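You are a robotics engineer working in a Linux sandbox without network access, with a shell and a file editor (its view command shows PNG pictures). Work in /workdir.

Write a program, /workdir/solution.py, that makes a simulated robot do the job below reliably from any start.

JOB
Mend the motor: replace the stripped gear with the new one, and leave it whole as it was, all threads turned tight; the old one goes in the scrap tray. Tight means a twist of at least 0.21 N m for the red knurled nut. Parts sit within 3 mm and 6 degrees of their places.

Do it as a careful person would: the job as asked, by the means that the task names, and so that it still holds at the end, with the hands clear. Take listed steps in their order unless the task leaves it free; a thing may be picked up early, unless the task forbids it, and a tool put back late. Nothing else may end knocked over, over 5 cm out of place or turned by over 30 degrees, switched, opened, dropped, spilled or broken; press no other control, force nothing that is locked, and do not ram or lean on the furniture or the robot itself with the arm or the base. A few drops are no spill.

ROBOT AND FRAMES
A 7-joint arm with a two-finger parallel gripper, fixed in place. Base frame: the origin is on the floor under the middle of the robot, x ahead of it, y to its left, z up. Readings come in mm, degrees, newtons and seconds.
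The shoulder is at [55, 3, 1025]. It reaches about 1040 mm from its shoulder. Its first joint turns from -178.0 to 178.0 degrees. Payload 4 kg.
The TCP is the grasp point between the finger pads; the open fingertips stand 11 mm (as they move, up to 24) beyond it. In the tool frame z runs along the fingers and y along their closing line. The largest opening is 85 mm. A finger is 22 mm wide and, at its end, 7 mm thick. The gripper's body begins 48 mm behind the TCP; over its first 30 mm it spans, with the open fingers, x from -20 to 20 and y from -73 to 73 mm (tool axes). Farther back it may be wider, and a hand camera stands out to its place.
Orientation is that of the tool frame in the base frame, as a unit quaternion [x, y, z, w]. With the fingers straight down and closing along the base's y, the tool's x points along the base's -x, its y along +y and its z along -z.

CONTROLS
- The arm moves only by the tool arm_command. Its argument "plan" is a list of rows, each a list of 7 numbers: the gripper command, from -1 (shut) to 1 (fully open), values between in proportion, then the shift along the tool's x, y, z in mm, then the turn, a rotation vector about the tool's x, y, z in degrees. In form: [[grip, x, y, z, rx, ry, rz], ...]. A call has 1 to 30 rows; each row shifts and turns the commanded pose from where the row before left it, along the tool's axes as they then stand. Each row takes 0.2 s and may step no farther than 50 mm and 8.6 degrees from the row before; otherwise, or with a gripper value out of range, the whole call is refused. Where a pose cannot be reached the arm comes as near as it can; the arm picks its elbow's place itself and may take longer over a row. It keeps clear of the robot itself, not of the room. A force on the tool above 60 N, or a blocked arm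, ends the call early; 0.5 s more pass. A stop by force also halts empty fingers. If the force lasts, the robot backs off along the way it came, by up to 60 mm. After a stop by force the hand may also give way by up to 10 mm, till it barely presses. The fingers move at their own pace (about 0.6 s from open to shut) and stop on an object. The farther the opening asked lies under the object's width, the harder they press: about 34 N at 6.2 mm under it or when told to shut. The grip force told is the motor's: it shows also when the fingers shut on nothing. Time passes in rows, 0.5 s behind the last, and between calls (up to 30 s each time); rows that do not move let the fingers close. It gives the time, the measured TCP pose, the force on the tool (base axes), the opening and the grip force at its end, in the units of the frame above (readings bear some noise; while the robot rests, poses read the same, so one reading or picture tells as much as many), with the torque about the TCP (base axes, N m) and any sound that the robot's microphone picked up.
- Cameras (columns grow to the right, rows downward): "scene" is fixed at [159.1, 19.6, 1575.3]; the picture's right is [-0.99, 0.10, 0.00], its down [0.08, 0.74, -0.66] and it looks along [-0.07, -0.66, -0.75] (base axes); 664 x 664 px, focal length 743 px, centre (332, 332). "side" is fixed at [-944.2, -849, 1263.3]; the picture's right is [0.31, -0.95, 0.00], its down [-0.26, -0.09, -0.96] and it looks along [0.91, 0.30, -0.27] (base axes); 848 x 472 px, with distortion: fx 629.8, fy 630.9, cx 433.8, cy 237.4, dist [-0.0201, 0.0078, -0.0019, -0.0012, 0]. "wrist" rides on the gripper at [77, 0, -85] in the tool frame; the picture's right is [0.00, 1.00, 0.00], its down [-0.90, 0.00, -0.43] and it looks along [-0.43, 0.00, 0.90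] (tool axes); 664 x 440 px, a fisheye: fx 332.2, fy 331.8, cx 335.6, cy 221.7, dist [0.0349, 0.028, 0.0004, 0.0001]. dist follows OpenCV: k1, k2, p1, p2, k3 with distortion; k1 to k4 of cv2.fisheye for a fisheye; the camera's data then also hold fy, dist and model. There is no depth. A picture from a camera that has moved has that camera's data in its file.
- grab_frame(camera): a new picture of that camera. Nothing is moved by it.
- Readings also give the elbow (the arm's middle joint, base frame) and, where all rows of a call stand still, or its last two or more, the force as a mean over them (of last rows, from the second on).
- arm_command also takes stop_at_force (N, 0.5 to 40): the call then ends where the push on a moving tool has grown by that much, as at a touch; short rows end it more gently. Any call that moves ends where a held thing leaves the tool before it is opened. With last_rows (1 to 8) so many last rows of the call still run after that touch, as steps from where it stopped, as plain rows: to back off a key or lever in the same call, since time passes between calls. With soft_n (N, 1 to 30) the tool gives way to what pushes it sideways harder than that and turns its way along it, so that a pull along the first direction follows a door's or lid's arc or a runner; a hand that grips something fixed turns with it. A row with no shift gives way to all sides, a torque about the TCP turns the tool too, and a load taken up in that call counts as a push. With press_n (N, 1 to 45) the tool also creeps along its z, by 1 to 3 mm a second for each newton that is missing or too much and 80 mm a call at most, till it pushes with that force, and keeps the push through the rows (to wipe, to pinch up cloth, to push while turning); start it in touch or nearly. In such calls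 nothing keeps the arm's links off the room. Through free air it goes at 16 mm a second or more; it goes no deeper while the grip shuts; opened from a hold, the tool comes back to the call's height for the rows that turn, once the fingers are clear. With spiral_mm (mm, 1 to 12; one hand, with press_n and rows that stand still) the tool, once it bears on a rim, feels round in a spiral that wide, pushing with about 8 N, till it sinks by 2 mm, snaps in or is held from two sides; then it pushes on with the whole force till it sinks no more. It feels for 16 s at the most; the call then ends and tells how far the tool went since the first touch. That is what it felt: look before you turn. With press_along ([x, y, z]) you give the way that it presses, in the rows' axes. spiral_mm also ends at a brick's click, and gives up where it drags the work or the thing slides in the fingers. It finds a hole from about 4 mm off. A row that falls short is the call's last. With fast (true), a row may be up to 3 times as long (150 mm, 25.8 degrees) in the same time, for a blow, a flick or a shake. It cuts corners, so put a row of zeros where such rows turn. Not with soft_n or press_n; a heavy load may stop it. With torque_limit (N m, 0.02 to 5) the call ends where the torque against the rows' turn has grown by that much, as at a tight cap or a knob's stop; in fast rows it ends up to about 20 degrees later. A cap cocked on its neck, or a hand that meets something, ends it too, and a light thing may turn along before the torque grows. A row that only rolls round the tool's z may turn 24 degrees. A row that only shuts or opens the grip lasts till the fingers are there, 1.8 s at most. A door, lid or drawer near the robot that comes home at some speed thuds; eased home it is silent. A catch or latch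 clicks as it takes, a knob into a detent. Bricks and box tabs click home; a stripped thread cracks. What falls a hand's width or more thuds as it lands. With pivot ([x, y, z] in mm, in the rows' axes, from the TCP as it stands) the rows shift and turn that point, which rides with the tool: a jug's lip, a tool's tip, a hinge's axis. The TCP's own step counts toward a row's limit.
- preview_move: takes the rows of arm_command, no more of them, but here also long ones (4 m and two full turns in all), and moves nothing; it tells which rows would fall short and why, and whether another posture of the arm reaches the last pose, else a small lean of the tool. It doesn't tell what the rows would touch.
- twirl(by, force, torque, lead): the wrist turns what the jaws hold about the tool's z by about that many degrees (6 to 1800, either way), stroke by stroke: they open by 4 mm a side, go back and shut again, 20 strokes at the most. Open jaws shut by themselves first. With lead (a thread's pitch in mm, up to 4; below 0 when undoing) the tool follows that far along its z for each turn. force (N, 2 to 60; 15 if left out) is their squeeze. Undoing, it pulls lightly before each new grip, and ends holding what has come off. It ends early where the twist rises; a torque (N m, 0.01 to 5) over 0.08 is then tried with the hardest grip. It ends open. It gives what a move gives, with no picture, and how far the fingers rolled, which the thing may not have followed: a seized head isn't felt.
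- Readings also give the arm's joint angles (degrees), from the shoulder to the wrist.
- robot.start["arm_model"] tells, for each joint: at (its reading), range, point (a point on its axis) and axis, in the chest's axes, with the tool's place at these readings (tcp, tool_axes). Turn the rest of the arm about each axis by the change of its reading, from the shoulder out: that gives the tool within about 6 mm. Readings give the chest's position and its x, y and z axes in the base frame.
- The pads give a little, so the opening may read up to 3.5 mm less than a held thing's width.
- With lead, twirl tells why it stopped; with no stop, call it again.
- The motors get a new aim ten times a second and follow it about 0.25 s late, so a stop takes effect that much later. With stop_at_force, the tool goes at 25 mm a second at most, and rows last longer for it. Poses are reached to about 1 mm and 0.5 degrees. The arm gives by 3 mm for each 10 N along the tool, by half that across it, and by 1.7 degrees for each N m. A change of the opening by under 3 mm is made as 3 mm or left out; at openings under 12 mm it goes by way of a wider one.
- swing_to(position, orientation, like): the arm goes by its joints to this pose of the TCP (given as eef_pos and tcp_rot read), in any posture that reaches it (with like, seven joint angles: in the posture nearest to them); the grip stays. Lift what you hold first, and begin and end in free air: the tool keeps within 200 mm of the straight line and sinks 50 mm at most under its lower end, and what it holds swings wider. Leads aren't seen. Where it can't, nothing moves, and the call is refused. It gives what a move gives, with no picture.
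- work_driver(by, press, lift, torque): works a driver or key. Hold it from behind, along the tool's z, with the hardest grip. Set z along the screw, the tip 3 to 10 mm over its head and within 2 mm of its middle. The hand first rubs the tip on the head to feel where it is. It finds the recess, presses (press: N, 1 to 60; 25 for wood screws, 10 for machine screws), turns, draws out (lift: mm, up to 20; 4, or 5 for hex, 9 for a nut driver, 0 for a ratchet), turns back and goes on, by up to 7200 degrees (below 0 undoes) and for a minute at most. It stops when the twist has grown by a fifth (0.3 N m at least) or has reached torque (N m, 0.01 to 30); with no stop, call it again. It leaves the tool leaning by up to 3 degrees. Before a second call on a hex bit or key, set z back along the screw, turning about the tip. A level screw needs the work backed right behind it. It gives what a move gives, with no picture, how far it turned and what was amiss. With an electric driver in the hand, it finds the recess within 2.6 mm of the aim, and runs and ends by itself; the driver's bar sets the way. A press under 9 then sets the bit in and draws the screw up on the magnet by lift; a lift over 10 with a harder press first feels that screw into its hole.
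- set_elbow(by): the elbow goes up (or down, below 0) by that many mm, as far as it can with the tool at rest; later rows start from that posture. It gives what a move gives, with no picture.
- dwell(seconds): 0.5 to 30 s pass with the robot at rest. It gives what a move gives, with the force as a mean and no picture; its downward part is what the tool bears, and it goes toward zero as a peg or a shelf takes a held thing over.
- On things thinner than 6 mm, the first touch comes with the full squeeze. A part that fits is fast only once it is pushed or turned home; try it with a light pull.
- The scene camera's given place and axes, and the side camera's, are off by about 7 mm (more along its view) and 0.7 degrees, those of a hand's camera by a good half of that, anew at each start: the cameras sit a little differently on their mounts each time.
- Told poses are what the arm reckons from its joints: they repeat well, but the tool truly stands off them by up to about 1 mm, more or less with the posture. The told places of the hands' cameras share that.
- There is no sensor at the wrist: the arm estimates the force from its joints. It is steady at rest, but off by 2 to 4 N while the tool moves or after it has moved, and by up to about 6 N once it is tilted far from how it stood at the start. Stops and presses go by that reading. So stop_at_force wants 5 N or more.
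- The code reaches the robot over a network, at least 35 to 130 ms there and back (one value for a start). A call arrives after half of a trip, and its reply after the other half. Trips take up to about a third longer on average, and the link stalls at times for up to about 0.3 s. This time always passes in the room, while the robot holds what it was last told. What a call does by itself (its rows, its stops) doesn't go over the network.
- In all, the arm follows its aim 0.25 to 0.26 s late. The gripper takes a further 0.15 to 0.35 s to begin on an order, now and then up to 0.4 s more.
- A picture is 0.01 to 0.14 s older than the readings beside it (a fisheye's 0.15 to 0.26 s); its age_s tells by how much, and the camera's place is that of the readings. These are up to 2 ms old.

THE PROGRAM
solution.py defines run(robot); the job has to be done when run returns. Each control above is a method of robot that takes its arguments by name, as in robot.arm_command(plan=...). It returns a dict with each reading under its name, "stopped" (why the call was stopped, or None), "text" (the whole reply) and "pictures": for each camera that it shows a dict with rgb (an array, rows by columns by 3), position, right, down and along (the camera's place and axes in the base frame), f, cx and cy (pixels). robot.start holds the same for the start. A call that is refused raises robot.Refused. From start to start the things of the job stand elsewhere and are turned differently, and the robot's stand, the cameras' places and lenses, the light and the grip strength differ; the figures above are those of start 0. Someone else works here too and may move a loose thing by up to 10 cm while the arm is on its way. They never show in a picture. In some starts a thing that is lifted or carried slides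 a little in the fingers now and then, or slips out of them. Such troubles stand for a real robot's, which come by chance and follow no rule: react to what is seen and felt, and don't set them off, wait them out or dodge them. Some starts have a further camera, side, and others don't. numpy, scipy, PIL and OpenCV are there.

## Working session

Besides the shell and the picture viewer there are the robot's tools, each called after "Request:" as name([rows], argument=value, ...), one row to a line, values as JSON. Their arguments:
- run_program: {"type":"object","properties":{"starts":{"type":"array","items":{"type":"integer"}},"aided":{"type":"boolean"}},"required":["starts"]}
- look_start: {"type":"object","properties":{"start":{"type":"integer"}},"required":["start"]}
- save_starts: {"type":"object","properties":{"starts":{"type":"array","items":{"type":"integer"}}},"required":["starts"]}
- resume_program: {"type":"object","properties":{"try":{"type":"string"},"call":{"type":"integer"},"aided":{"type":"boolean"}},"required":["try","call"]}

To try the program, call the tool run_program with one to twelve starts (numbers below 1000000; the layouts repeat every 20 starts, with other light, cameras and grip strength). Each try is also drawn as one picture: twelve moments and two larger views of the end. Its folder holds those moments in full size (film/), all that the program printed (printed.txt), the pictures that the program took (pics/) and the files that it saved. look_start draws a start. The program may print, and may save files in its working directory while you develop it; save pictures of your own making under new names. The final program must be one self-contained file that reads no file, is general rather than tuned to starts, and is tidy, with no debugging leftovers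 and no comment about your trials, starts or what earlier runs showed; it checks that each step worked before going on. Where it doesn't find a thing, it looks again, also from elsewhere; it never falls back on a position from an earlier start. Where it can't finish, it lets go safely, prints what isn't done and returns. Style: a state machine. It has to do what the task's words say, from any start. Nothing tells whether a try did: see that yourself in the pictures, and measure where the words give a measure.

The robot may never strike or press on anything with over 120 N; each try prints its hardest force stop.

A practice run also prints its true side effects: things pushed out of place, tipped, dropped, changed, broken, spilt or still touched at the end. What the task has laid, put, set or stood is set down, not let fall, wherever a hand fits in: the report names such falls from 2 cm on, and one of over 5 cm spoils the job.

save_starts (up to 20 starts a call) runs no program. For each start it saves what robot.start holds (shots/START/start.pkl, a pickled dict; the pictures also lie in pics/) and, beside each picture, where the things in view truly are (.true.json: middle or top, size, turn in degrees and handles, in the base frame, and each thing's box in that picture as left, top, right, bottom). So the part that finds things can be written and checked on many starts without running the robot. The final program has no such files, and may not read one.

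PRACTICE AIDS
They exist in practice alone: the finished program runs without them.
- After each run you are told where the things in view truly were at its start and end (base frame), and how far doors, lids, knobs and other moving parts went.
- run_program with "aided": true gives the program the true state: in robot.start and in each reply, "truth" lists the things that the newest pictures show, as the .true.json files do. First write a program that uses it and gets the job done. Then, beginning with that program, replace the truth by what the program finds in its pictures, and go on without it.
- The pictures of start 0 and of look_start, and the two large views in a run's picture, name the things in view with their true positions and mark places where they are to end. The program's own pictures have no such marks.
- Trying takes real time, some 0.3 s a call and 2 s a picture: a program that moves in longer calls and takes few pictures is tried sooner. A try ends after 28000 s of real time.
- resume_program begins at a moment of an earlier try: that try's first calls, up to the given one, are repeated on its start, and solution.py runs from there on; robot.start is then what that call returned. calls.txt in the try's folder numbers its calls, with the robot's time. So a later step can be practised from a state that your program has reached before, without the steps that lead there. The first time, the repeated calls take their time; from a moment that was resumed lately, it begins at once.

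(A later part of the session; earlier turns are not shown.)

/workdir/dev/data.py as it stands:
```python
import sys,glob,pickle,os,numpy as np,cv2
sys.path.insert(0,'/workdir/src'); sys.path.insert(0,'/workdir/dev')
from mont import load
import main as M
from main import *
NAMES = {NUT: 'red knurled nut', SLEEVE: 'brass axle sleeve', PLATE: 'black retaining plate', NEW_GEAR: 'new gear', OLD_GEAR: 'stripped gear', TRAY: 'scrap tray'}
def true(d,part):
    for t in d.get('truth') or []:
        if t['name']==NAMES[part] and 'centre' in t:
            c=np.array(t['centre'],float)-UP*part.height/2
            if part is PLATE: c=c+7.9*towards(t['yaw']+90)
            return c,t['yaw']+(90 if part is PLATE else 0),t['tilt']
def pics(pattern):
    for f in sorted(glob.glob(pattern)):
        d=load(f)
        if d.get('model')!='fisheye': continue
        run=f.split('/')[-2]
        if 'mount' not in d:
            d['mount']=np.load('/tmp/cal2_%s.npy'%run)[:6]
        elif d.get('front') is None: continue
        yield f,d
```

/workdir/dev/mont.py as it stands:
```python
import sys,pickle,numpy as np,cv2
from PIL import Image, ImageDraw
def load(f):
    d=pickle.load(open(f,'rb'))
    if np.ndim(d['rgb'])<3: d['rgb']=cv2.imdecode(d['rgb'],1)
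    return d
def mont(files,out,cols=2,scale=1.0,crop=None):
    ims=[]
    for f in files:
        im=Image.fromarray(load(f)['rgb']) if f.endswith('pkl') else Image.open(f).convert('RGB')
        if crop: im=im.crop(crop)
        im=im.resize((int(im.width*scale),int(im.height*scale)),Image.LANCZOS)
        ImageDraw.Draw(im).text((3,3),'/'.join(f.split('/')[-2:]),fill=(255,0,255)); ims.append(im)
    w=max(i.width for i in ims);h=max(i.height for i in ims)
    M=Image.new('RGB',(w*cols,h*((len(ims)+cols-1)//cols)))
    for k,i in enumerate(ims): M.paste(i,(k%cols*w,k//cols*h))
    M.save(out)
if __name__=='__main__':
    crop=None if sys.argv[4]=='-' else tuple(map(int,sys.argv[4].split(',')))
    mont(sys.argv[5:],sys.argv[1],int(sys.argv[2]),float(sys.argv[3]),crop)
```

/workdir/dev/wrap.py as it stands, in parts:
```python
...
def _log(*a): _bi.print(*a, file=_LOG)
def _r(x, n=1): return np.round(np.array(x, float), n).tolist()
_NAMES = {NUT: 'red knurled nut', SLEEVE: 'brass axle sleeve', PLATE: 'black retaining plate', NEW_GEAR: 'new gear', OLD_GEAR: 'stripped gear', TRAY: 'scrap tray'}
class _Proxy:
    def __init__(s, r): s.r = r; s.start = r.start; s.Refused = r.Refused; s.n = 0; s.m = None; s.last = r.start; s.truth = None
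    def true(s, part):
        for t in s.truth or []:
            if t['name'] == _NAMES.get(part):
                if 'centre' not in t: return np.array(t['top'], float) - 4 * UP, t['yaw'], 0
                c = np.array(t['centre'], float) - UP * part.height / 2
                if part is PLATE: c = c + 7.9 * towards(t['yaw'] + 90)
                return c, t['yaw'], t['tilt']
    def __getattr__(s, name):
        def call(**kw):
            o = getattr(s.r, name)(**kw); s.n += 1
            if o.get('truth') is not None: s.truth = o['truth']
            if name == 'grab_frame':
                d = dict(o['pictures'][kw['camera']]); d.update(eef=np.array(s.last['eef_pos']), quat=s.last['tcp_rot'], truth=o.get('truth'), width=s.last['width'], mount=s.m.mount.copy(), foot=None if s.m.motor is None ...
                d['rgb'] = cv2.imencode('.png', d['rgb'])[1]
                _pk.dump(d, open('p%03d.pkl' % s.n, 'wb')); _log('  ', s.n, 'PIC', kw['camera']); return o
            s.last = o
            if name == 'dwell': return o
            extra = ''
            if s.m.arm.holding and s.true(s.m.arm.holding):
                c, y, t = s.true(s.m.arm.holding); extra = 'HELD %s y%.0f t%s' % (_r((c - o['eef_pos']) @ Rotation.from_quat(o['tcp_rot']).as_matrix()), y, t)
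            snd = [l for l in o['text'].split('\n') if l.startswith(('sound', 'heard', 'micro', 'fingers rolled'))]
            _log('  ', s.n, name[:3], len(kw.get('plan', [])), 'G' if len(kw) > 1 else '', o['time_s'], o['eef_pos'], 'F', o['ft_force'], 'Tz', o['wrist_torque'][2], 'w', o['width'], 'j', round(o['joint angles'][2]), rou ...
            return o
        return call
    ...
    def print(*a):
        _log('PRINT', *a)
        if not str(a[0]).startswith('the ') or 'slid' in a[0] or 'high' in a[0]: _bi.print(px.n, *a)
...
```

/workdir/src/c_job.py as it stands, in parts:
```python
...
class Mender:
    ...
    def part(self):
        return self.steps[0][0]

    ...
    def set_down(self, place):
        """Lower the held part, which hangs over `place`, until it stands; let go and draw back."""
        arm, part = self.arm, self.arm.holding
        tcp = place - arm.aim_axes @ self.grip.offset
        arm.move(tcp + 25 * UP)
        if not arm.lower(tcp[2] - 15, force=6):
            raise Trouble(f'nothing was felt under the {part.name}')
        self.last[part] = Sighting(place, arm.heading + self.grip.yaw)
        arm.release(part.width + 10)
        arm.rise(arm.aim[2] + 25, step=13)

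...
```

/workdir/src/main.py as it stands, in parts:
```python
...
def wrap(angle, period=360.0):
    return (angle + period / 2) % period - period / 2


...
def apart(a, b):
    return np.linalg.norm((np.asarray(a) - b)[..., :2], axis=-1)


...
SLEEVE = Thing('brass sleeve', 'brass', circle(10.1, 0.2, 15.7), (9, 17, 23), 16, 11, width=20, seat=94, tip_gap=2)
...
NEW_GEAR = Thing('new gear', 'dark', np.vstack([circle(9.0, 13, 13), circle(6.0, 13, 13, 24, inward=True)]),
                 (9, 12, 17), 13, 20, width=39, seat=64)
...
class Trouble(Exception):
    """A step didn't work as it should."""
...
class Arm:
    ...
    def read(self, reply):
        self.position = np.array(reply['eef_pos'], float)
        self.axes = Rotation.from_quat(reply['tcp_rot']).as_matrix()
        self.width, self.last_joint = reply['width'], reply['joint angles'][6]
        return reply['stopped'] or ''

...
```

```bash
cd /workdir; mkdir -p versions; cp src/main.py versions/v1.py; show(){ awk -v a=$2 -v b=$3 '($1+0)>0{n=$1+0} n>=a && n<=b' runs/$1/log.txt | cut -c1-190; echo ----; }; show 010_start0 170 188; show 010_start11 173 192; show 010_start7 280 296
```

```text
   170 PIC wrist
 > confirm (stripped gear, S([53.7, -505.9, 745.5] y-89.8 s0.00)) -> S([56.1, -507.1, 741.5] y0.0 s1.00) TRUE ([56.0, -507.0, 745.5], 0.0, 0)
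 > place_of (stripped gear, S([56.1, -507.1, 741.5] y0.0 s1.00)) -> Place.TRAY TRUE ([56.0, -507.0, 745.5], 0.0, 0)
PRINT the stripped gear is in the scrap tray
STATE locate ('new gear', 'MOTOR') tries 0 cpu 11
 > plan (new gear, S([131.2, -686.7, 741.5] y-0.0 s1.00)) -> ([131.2, -682.0, 767.4], 270.1, 12, 15.6) TRUE ([132.0, -686.0, 741.5], 176.0, 0)
   171 arm 12  279.6 [132.0, -682.2, 913.7] F [-1.2, 1.1, -1.2] Tz 0.0 w 70.5 j -21 -17  
   173 PIC wrist
 > confirm (new gear, S([131.2, -686.7, 741.5] y-0.0 s1.00)) -> S([131.4, -687.3, 741.5] y-0.0 s1.00) TRUE ([132.0, -686.0, 741.5], 176.0, 0)
 > place_of (new gear, S([131.4, -687.3, 741.5] y-0.0 s1.00)) -> Place.MAT TRUE ([132.0, -686.0, 741.5], 176.0, 0)
STATE grasp ('new gear', 'MOTOR') tries 1 cpu 12
 > plan (new gear, S([131.4, -687.3, 741.5] y-0.0 s1.00)) -> ([134.7, -684.0, 767.4], 225.1, 12, 21.0) TRUE ([132.0, -686.0, 741.5], 176.0, 0)
   174 arm 6  283.2 [135.1, -683.9, 913.9] F [-1.8, 0.1, -0.5] Tz 0.05 w 53.1 j -6 -60  
   175 arm 3  284.4 [135.9, -684.3, 822.5] F [-2.2, -0.1, -0.2] Tz 0.1 w 53.1 j -6 -64  
   177 PIC wrist
   178 arm 1  286.8 [134.0, -684.2, 791.5] F [-2.2, -0.1, 0.7] Tz -0.01 w 53.1 j -6 -64  
   179 arm 6 G 288.6 [134.6, -683.7, 767.1] F [-1.4, 0.4, -0.4] Tz 0.05 w 53.1 j -5 -64  
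   180 arm 1  289.4 [133.6, -683.9, 767.2] F [-1.2, 0.3, -0.7] Tz 0.05 w 53.1 j -5 -64  
   181 arm 1  291.1 [133.8, -684.1, 767.7] F [-2.1, 0.9, -0.4] Tz 0.16 w 0.0 j -5 -64  
PRINT GRASP: the fingers missed the new gear
STATE recover ('new gear', 'MOTOR') tries 2 cpu 12
   182 arm 1  292.5 [133.9, -684.1, 766.8] F [-1.9, 0.4, -1.0] Tz 0.0 w 49.5 j -5 -64  
   183 arm 8  294.7 [134.4, -683.7, 914.8] F [-0.1, -0.2, -1.5] Tz -0.07 w 49.5 j -7 -60  
STATE locate ('new gear', 'MOTOR') tries 2 cpu 12
 > plan (new gear, S([133.8, -684.1, 741.5] y-134.9 s0.00)) -> ([137.1, -680.8, 767.4], 225.1, 12, 16.8) TRUE ([82.0, -646.0, 741.5], 179.0, 0)
   184 arm 1  296.1 [137.7, -681.3, 914.3] F [-3.0, 0.0, -0.4] Tz 0.01 w 70.5 j -7 -61  
   186 PIC wrist
 > plan (new gear, S([81.6, -646.7, 741.5] y0.0 s1.00)) -> ([81.6, -646.7, 765.6], 180.1, 0, 13.2) TRUE ([82.0, -646.0, 741.5], 179.0, 0)
   187 arm 6  299.4 [81.8, -646.5, 914.6] F [-0.6, 0.7, 0.4] Tz -0.05 w 70.5 j -4 -93  
----
   174 PIC wrist
 > confirm (new gear, S([341.3, -722.2, 741.5] y-0.0 s1.00)) -> S([341.0, -723.2, 741.5] y-0.0 s1.00) TRUE ([341.0, -722.0, 741.5], 115.0, 0)
 > place_of (new gear, S([341.0, -723.2, 741.5] y-0.0 s1.00)) -> Place.MAT TRUE ([341.0, -722.0, 741.5], 115.0, 0)
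STATE grasp ('new gear', 'MOTOR') tries 1 cpu 11
 > plan (new gear, S([341.0, -723.2, 741.5] y-0.0 s1.00)) -> ([340.9, -715.9, 768.0], 270.7, 19, 22.8) TRUE ([341.0, -722.0, 741.5], 115.0, 0)
   175 arm 2  290.1 [340.3, -715.2, 914.5] F [0.1, -0.1, 0.6] Tz -0.04 w 53.6 j -21 -33  
   176 arm 3  292.0 [340.9, -715.5, 823.3] F [1.7, 1.0, 0.6] Tz -0.11 w 53.6 j -21 -38  
   178 PIC wrist
   179 arm 1  294.2 [341.4, -714.8, 792.7] F [1.6, 0.5, 1.1] Tz -0.22 w 53.6 j -20 -38  
   180 arm 6 G 296.0 [341.1, -715.2, 768.5] F [2.4, -1.3, 1.8] Tz -0.11 w 53.6 j -19 -39  
   181 arm 1  297.5 [341.0, -715.5, 767.4] F [1.3, -0.2, 1.0] Tz -0.16 w 53.6 j -19 -39  
   182 arm 1  298.2 [341.0, -715.6, 767.7] F [1.3, -0.1, 0.9] Tz -0.16 w 53.6 j -19 -39  
   183 arm 1  299.6 [341.3, -715.2, 768.5] F [1.0, 0.8, 2.3] Tz -0.11 w 0.0 j -19 -39  
PRINT GRASP: the fingers missed the new gear
STATE recover ('new gear', 'MOTOR') tries 2 cpu 11
   184 arm 1  300.9 [341.8, -716.2, 767.5] F [0.4, -0.2, -0.7] Tz -0.12 w 49.1 j -19 -39  
   185 arm 8  303.2 [341.3, -716.1, 914.3] F [1.0, -0.2, 1.4] Tz -0.14 w 49.1 j -22 -33  
STATE locate ('new gear', 'MOTOR') tries 2 cpu 11
 > plan (new gear, S([341.3, -715.2, 741.5] y-89.3 s0.00)) -> ([341.2, -707.8, 768.0], 270.7, 19, 17.4) TRUE ([266.0, -758.0, 741.5], 113.0, 0)
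   186 arm 1  304.5 [341.3, -708.2, 914.6] F [0.0, 0.0, 0.7] Tz -0.05 w 70.0 j -22 -34  
   188 PIC wrist
 > plan (new gear, S([265.8, -759.2, 741.5] y0.0 s1.00)) -> ([265.8, -751.8, 768.0], 270.7, 19, 46.8) TRUE ([266.0, -758.0, 741.5], 113.0, 0)
   189 arm 2  307.2 [265.2, -752.3, 914.1] F [2.1, 1.1, -0.5] Tz -0.23 w 70.0 j -23 -25  
   191 PIC wrist
 > confirm (new gear, S([341.3, -715.2, 741.5] y-89.3 s0.00)) -> S([265.6, -759.1, 741.5] y0.0 s1.00) TRUE ([266.0, -758.0, 741.5], 113.0, 0)
 > place_of (new gear, S([265.6, -759.1, 741.5] y0.0 s1.00)) -> Place.MAT TRUE ([266.0, -758.0, 741.5], 113.0, 0)
STATE grasp ('new gear', 'MOTOR') tries 3 cpu 12
 > plan (new gear, S([265.6, -759.1, 741.5] y0.0 s1.00)) -> ([265.5, -751.7, 768.0], 270.7, 19, 47.4) TRUE ([266.0, -758.0, 741.5], 113.0, 0)
   192 arm 1  310.0 [265.7, -752.2, 915.0] F [1.6, 0.1, -0.1] Tz -0.22 w 53.3 j -23 -25  
----
   280 arm 4  417.6 [244.2, -478.7, 914.5] F [2.3, -0.4, -1.0] Tz 0.22 w 70.1 j 19 -101  
   282 PIC wrist
 > confirm (brass sleeve, S([245.0, -478.9, 741.5] y-0.0 s0.86)) -> S([245.1, -478.8, 741.5] y-0.0 s0.97) TRUE ([245.0, -479.0, 742.0], -135.0, 0)
 > place_of (brass sleeve, S([245.1, -478.8, 741.5] y-0.0 s0.97)) -> Place.MAT TRUE ([245.0, -479.0, 742.0], -135.0, 0)
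STATE grasp ('brass sleeve', 'MOTOR') tries 1 cpu 26
 > plan (brass sleeve, S([245.1, -478.8, 741.5] y-0.0 s0.97)) -> ([245.1, -478.8, 767.8], 179.9, 0, 15.6) TRUE ([245.0, -479.0, 742.0], -135.0, 0)
   283 arm 1  420.3 [244.1, -479.1, 914.2] F [2.0, -0.3, -1.1] Tz 0.2 w 33.9 j 19 -101  
   284 arm 3  421.6 [244.2, -478.3, 822.4] F [2.4, 0.7, -0.1] Tz 0.1 w 33.9 j 18 -98  
   286 PIC wrist
   287 arm 1  423.6 [244.3, -478.7, 792.6] F [0.4, 1.4, 0.8] Tz 0.18 w 33.9 j 15 -98  
   288 arm 6 G 425.3 [244.4, -478.9, 767.3] F [2.2, 0.7, -0.6] Tz 0.15 w 33.9 j 15 -97  
   289 arm 1  426.1 [244.4, -479.1, 767.4] F [2.1, 0.8, -0.6] Tz 0.14 w 33.9 j 15 -97  
   290 arm 1  426.8 [244.5, -479.1, 767.5] F [2.1, 0.7, -0.6] Tz 0.14 w 33.9 j 15 -97  
   291 arm 1  428.2 [244.5, -479.0, 768.2] F [2.1, 0.7, -0.5] Tz 0.08 w 0.0 j 15 -97  
PRINT GRASP: the fingers missed the brass sleeve
STATE recover ('brass sleeve', 'MOTOR') tries 2 cpu 26
   292 arm 1  429.4 [244.5, -479.0, 768.2] F [2.1, 0.7, -0.6] Tz 0.08 w 30.1 j 15 -97  
   293 arm 8  432.2 [244.3, -479.3, 914.3] F [1.7, 1.9, 0.7] Tz -0.15 w 30.1 j 18 -101  
STATE locate ('brass sleeve', 'MOTOR') tries 2 cpu 26
 > plan (brass sleeve, S([244.5, -479.0, 741.5] y-180.1 s0.00)) -> ([244.5, -479.0, 767.8], 179.9, 0, 15.6) TRUE ([201.0, -432.0, 742.0], -132.0, 0)
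   294 arm 1  433.6 [244.4, -479.2, 913.0] F [1.9, 1.2, 1.4] Tz -0.1 w 70.1 j 18 -101  
   296 PIC wrist
 > plan (brass sleeve, S([201.4, -432.0, 741.5] y-0.0 s0.94)) -> ([201.4, -432.0, 767.8], 299.9, 0, 16.8) TRUE ([201.0, -432.0, 742.0], -132.0, 0)
----
```

```bash
cd /workdir; python - <<'E'
import sys; sys.path.insert(0,'dev')
from data import *
for f,p in (('010_start0/p177',NEW_GEAR),('010_start11/p178',NEW_GEAR),('010_start7/p286',SLEEVE)): print(f,true(load('runs/%s.pkl'%f),p))
E
awk '/STATE install \(.red nut/{f=1} f' runs/010_start9/log.txt | cut -c1-200 | awk 'NR<16 || /STATE tighten/{g=1;print;next} /STATE screw/{g=0} g&&t{print} /twi/{t=1;print}' | head -50; for s in 12 8 0 3 4 5 6 7 9 10 11 13; do echo -n "$s: "; awk '/STATE tighten/{f=1} f' runs/010_start$s/log.txt | grep -E "twi|arm 14|touch_nut" | sed -E 's/.*(twi|arm 14).*Tz ([-0-9.]+).*j [-0-9]+ [-0-9]+ (.{0,25}).*/\1 \2 \3;/' | tr '\n' ' '; grep touch_nut runs/010_start$s/log.txt | head -1; done
```

```text
010_start0/p177 (array([ 132. , -686. ,  741.5]), 176.0, 0)
010_start11/p178 (array([ 341. , -722. ,  741.5]), 115.0, 0)
010_start7/p286 (array([ 245., -479.,  742.]), -135.0, 0)
STATE install ('red nut', 'MOTOR') tries 1 cpu 15
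   278 arm 30  399.9 [561.5, -280.1, 913.6] F [0.3, 0.4, -0.8] Tz 0.02 w 31.6 j -42 52  HELD [-0.3, -0.5, 24.1] y15 t2
   279 arm 6  401.7 [581.6, -279.0, 913.6] F [-1.0, 0.7, 0.8] Tz 0.02 w 31.6 j -50 96  HELD [-0.1, 0.3, 24.1] y62 t2
   281 PIC wrist
 > see_in_hand (Grip([-0.5, -0.0, 25.5] y0.0 d0.7 True)) -> Grip([-0.4, -0.1, 25.5] y0.0 d1.0 True) 
   282 arm 1  403.9 [581.5, -278.9, 913.9] F [-0.9, 0.4, 1.0] Tz 0.03 w 31.6 j -50 96  HELD [-0.2, -0.6, 24.4] y62 t2
   283 arm 5 G 405.5 [582.0, -279.2, 893.8] F [-0.6, 0.5, 1.1] Tz 0.15 w 31.6 j -50 95  HELD [0.1, -0.1, 24.3] y62 t2
   284 arm 1  406.3 [581.9, -279.2, 893.8] F [-0.5, 0.6, 1.1] Tz 0.15 w 31.6 j -50 95  HELD [0.1, 0.0, 24.3] y62 t2
   285 arm 1  407.2 [582.2, -278.3, 893.7] F [-1.7, 0.9, 0.8] Tz 0.14 w 31.6 j -50 95  HELD [0.2, -0.3, 24.2] y62 t2
   286 arm 1  408.0 [582.2, -278.4, 893.7] F [-1.7, 0.8, 1.1] Tz 0.15 w 31.6 j -50 95  HELD [0.3, -0.3, 24.2] y62 t2
   287 arm 8 G 409.6 [582.2, -278.6, 886.1] F [-0.7, 0.3, 1.7] Tz 0.2 w 31.6 j -50 94 stopped in row 5: the force on the tool changed by as much a HELD [-0.4, -0.3, 23.6] y62 t0
   288 arm 1  410.4 [582.2, -278.6, 886.1] F [-1.1, 0.6, 4.7] Tz 0.2 w 31.6 j -50 94  HELD [-0.4, -0.3, 23.6] y62 t0
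   289 arm 10 G 414.7 [581.6, -279.0, 884.7] F [-2.5, -0.5, 3.4] Tz 0.03 w 31.6 j 60 -90  HELD [-0.3, -0.2, 24.2] y-176 t0
   290 arm 3  415.9 [581.6, -279.0, 884.7] F [0.1, -2.1, -11.5] Tz -0.03 w 31.6 j 60 -90  HELD [-0.3, -0.2, 24.2] y-176 t0
   291 arm 1  416.7 [581.6, -279.0, 884.7] F [-2.6, -0.2, -3.2] Tz -0.01 w 31.6 j 60 -90  HELD [-0.3, -0.2, 24.2] y-176 t0
STATE tighten ('red nut', 'MOTOR') tries 1 cpu 15
   322 twi 0 G 520.6 [582.2, -279.0, 877.0] F [-0.3, -0.9, -2.4] Tz -0.01 w 45.6 j -4 -95 the twist at the wrist rose to the torque asked for  fingers rolled: 263.0
   323 arm 1  521.8 [582.2, -279.0, 877.0] F [1.0, -0.9, -1.7] Tz -0.02 w 30.4 j -4 -95  
   324 arm 14 G 522.9 [582.3, -278.9, 877.0] F [-0.6, 0.0, -1.5] Tz -0.17 w 30.4 j -4 -96 stopped in row 3: the torque grew by the amount asked; the c 
   325 arm 1  524.1 [582.3, -278.9, 876.9] F [-0.8, -0.7, -1.8] Tz 0.02 w 41.7 j -4 -95  
   326 arm 1  524.9 [582.1, -279.2, 905.1] F [-2.1, 0.2, -0.7] Tz -0.12 w 41.7 j -4 -95  
   327 arm 8  527.2 [581.7, -279.7, 904.7] F [0.7, 0.3, 0.8] Tz 0.07 w 0.0 j 10 -147  
   328 arm 15 G 529.8 [582.2, -279.5, 890.4] F [-0.9, 0.0, 0.1] Tz 0.09 w 0.0 j 10 -147 stopped in row 10: the force on the tool changed by as much  
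   329 arm 1  530.6 [581.9, -279.4, 903.9] F [-1.6, -1.1, -0.8] Tz -0.08 w 0.0 j 10 -147  
 > touch_nut () -> 865.9 
STATE locate ('red nut', 'MOTOR') tries 1 cpu 15
   330 arm 1  532.0 [582.0, -279.5, 914.5] F [-0.1, 1.4, 0.5] Tz 0.01 w 70.0 j 10 -147  
   331 arm 1  532.8 [551.6, -279.2, 914.0] F [-0.2, -0.4, 0.0] Tz -0.03 w 70.0 j 10 -145  
   333 PIC wrist
 > on_peg (red nut) -> S([582.0, -279.2, 850.7] y179.7 s0.97) TRUE ([582.0, -279.0, 851.5], 43.0, 0)
 > place_of (red nut, S([582.0, -279.2, 850.7] y179.7 s0.97)) -> Place.MOTOR TRUE ([582.0, -279.0, 851.5], 43.0, 0)
PRINT the red nut is on the motor
STATE locate ('stripped gear', 'TRAY') tries 0 cpu 15
 > plan (stripped gear, S([601.8, -119.0, 745.2] y0.0 s1.00)) -> ([601.8, -119.0, 769.4], 179.7, 0, -12.6) TRUE ([602.0, -119.0, 745.5], -89.0, 0)
   334 arm 4  535.6 [601.1, -118.8, 914.2] F [-2.0, -0.3, -0.2] Tz 0.04 w 70.0 j 10 -163  
   336 PIC wrist
 > confirm (stripped gear, S([601.8, -119.0, 745.2] y0.0 s1.00)) -> S([603.2, -118.6, 741.2] y-0.0 s1.00) TRUE ([602.0, -119.0, 745.5], -89.0, 0)
 > place_of (stripped gear, S([603.2, -118.6, 741.2] y-0.0 s1.00)) -> Place.TRAY TRUE ([602.0, -119.0, 745.5], -89.0, 0)
PRINT the stripped gear is in the scrap tray
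   337 arm 1  538.0 [600.4, -118.7, 939.3] F [0.9, -1.2, -1.7] Tz 0.04 w 70.0 j 11 -162  
PRINT The motor is mended: new gear in, nut tight, stripped gear in the scrap tray.
12: twi -0.09 the twist at the wrist ro; arm 14 -0.26 stopped in row 3: the tor;  > touch_nut () -> 865.7   > touch_nut () -> 865.9 
8: twi -0.24 the twist at the wrist ro; arm 14 -0.53 stopped in row 3: the tor;  > touch_nut () -> 865.9   > touch_nut () -> 866.0 
0: twi -0.06 the twist at the wrist ro; arm 14 -0.29 stopped in row 2: the tor;  > touch_nut () -> 865.9   > touch_nut () -> 866.0 
3: twi -0.09 the twist at the wrist ro; arm 14 -0.26 stopped in row 3: the tor;  > touch_nut () -> 865.7   > touch_nut () -> 865.6 
4: twi -0.07 the twist at the wrist ro; arm 14 -0.28 stopped in row 3: the tor;  > touch_nut () -> 866.0   > touch_nut () -> 865.9 
5: twi -0.16   fingers rolled: 720.0; twi -0.34 the twist at the wrist ro; arm 14 -0.29 stopped in row 3: the tor;  > touch_nut () -> 865.8   > touch_nut () -> 865.8 
6: twi -0.11 the twist at the wrist ro; arm 14 -0.17 stopped in row 3: the tor;  > touch_nut () -> 866.2   > touch_nut () -> 866.1 
7: twi 0.05   fingers rolled: 720.0; twi 0.12 the twist at the wrist ro; arm 14 -0.07 stopped in row 3: the tor;  > touch_nut () -> 866.1   > touch_nut () -> 866.0 
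9: twi -0.01 the twist at the wrist ro; arm 14 -0.17 stopped in row 3: the tor;  > touch_nut () -> 865.9   > touch_nut () -> 865.7 
10: twi -0.07 the twist at the wrist ro; arm 14 0.0 stopped in row 3: the tor;  > touch_nut () -> 865.6   > touch_nut () -> 865.6 
11: twi 0.07 the twist at the wrist ro; arm 14 -0.12 stopped in row 3: the tor;  > touch_nut () -> 866.1   > touch_nut () -> 866.0 
13: twi -0.05 the twist at the wrist ro; arm 14 -0.18 stopped in row 3: the tor;  > touch_nut () -> 865.8   > touch_nut () -> 865.8 
```

```bash
cd /workdir; grep -h -o "heard.*" runs/0{08,09,10}_*/log.txt | sort | uniq -c; awk '($1+0)>0{n=$1+0} n>=132 && n<=142' runs/010_start3/log.txt | cut -c1-200; awk '/STATE screw/{f=1} /STATE tighten/{f=0} f' runs/010_start5/log.txt | grep " G " | cut -c1-150
python - <<'E'
p='src/c_job.py'; s=open(p).read()
def rep(a,b):
    global s
    assert s.count(a)==1,(s.count(a),a)
    s=s.replace(a,b)
rep("""            raise Trouble(f'nothing was felt under the {part.name}')
""","""            raise Trouble(f'nothing was felt under the {part.name}')
        if arm.position[2] > tcp[2] + 12:
            raise Trouble(f'something is in the way of the {part.name}')
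""")
open(p,'w').write(s)
p='dev/wrap.py'; s=open(p).read()
s=s.replace("""            o = getattr(s.r, name)(**kw); s.n += 1
""","""            drop = None
            if DROP and name == 'arm_command' and s.m.arm.holding and len(kw) == 1 and s.drops < MAXDROPS and s.m.arm.holding.name in DROPPED:
                for i, row in enumerate(kw['plan']):
                    if _rng.random() < DROP * np.linalg.norm(row[1:4]): drop = i; break
            if drop is not None:
                s.drops += 1; part = s.m.arm.holding; g = (part.width + 12) / 42.5 - 1
                s.r.arm_command(plan=[[g if i >= drop - 1 else r[0], *r[1:]] for i, r in enumerate(kw['plan'])] + [[g, 0, 0, 0, 0, 0, 0]] * 3); s.n += 1
                kw = dict(plan=[[-1, 0, 0, 0, 0, 0, 0]])
            o = getattr(s.r, name)(**kw); s.n += 1
            if drop is not None:
                s.truth = o.get('truth') or s.truth; t = s.true(part)
                _log('DROP', part.name, 'row', drop, 'tcp', _r(np.array(o['eef_pos']) - s.m.foot, 0), 'landed', t and (_r(t[0] - s.m.foot, 0), 'r %.0f' % apart(t[0], s.m.foot), 'tilt', t[2]))
""")
s=s.replace("class _Proxy:","DROP = 0; MAXDROPS = 5; DROPPED = ('red nut', 'brass sleeve', 'retaining plate', 'new gear', 'stripped gear')\n_rng = np.random.default_rng()\nclass _Proxy:\n    drops = 0")
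open(p,'w').write(s)
E
cat > dev/build.sh <<'E'
#!/bin/bash
cd /workdir; cat src/a_vision.py src/b_arm.py src/c_job.py > src/main.py
if [ "$1" = final ]; then cp src/main.py solution.py; else cat src/main.py dev/wrap.py > solution.py; echo "$2" >> solution.py; fi
python -m pyflakes src/main.py 2>/dev/null; python -c "import ast;ast.parse(open('solution.py').read())"
E
dev/build.sh dev "DROP = 1 / 700"
```

```text
      1 heard: thud
   132 arm 1  222.0 [285.2, -539.3, 849.4] F [0.2, 0.7, -0.1] Tz -0.1 w 38.1 j 12 -151  
   133 arm 1  222.8 [285.3, -538.2, 848.0] F [0.6, 0.7, -0.2] Tz -0.06 w 37.8 j 12 -151  
   134 arm 1  224.1 [285.3, -538.2, 848.2] F [0.7, 1.2, 0.1] Tz -0.06 w 26.9 j 12 -151  
   135 arm 6  226.0 [284.5, -538.3, 876.7] F [-1.6, -0.1, -1.3] Tz -0.02 w 11.5 j 11 -152 stopped in row 6: the held thing left the tool; the commande HELD [-0.3, -0.1, 56.7] y-135 t0
PRINT GRASP: the retaining plate slipped out of the fingers
STATE recover ('retaining plate', 'MAT') tries 2 cpu 9
   136 arm 1  227.2 [284.4, -538.3, 876.8] F [-1.1, 0.1, -1.4] Tz -0.13 w 36.5 j 11 -152  
   137 arm 2  228.1 [284.9, -538.3, 913.8] F [-1.9, 0.9, -1.7] Tz -0.07 w 36.5 j 12 -152  
STATE locate ('retaining plate', 'MAT') tries 2 cpu 9
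   138 arm 1  229.4 [263.4, -517.2, 914.1] F [0.4, -0.9, -1.4] Tz -0.08 w 70.4 j 12 -150  
   140 PIC wrist
 > on_peg (retaining plate) -> S([285.1, -538.6, 819.1] y135.0 s0.63) TRUE ([284.6, -538.6, 820.0], -135.0, 0)
 > place_of (retaining plate, S([285.1, -538.6, 819.1] y135.0 s0.63)) -> Place.MOTOR TRUE ([284.6, -538.6, 820.0], -135.0, 0)
STATE grasp ('retaining plate', 'MAT') tries 3 cpu 10
   141 arm 1  232.1 [285.5, -538.8, 914.1] F [0.4, 0.0, -0.5] Tz -0.1 w 37.1 j 12 -152  
   142 arm 14 G 235.4 [285.1, -538.7, 847.9] F [0.3, -0.5, -0.4] Tz -0.03 w 37.1 j 11 -151  
   311 arm 10 G 469.9 [248.8, -573.1, 884.6] F [-4.6, -1.9, -1.9] Tz 0.0 w 31.7 j 65 -90  
   315 arm 10 G 482.3 [248.3, -573.2, 883.4] F [-5.1, 0.2, -2.0] Tz -0.08 w 31.7 j 62 -91  
   319 arm 10 G 494.0 [248.6, -573.1, 882.6] F [-3.7, -2.0, -1.3] Tz 0.08 w 31.7 j 63 -90  
   323 arm 10 G 501.9 [250.3, -573.2, 882.5] F [-2.1, 0.7, -1.2] Tz -0.09 w 31.7 j -38 68 stopped in row 2: the torque grew by the amount asked; the c
```

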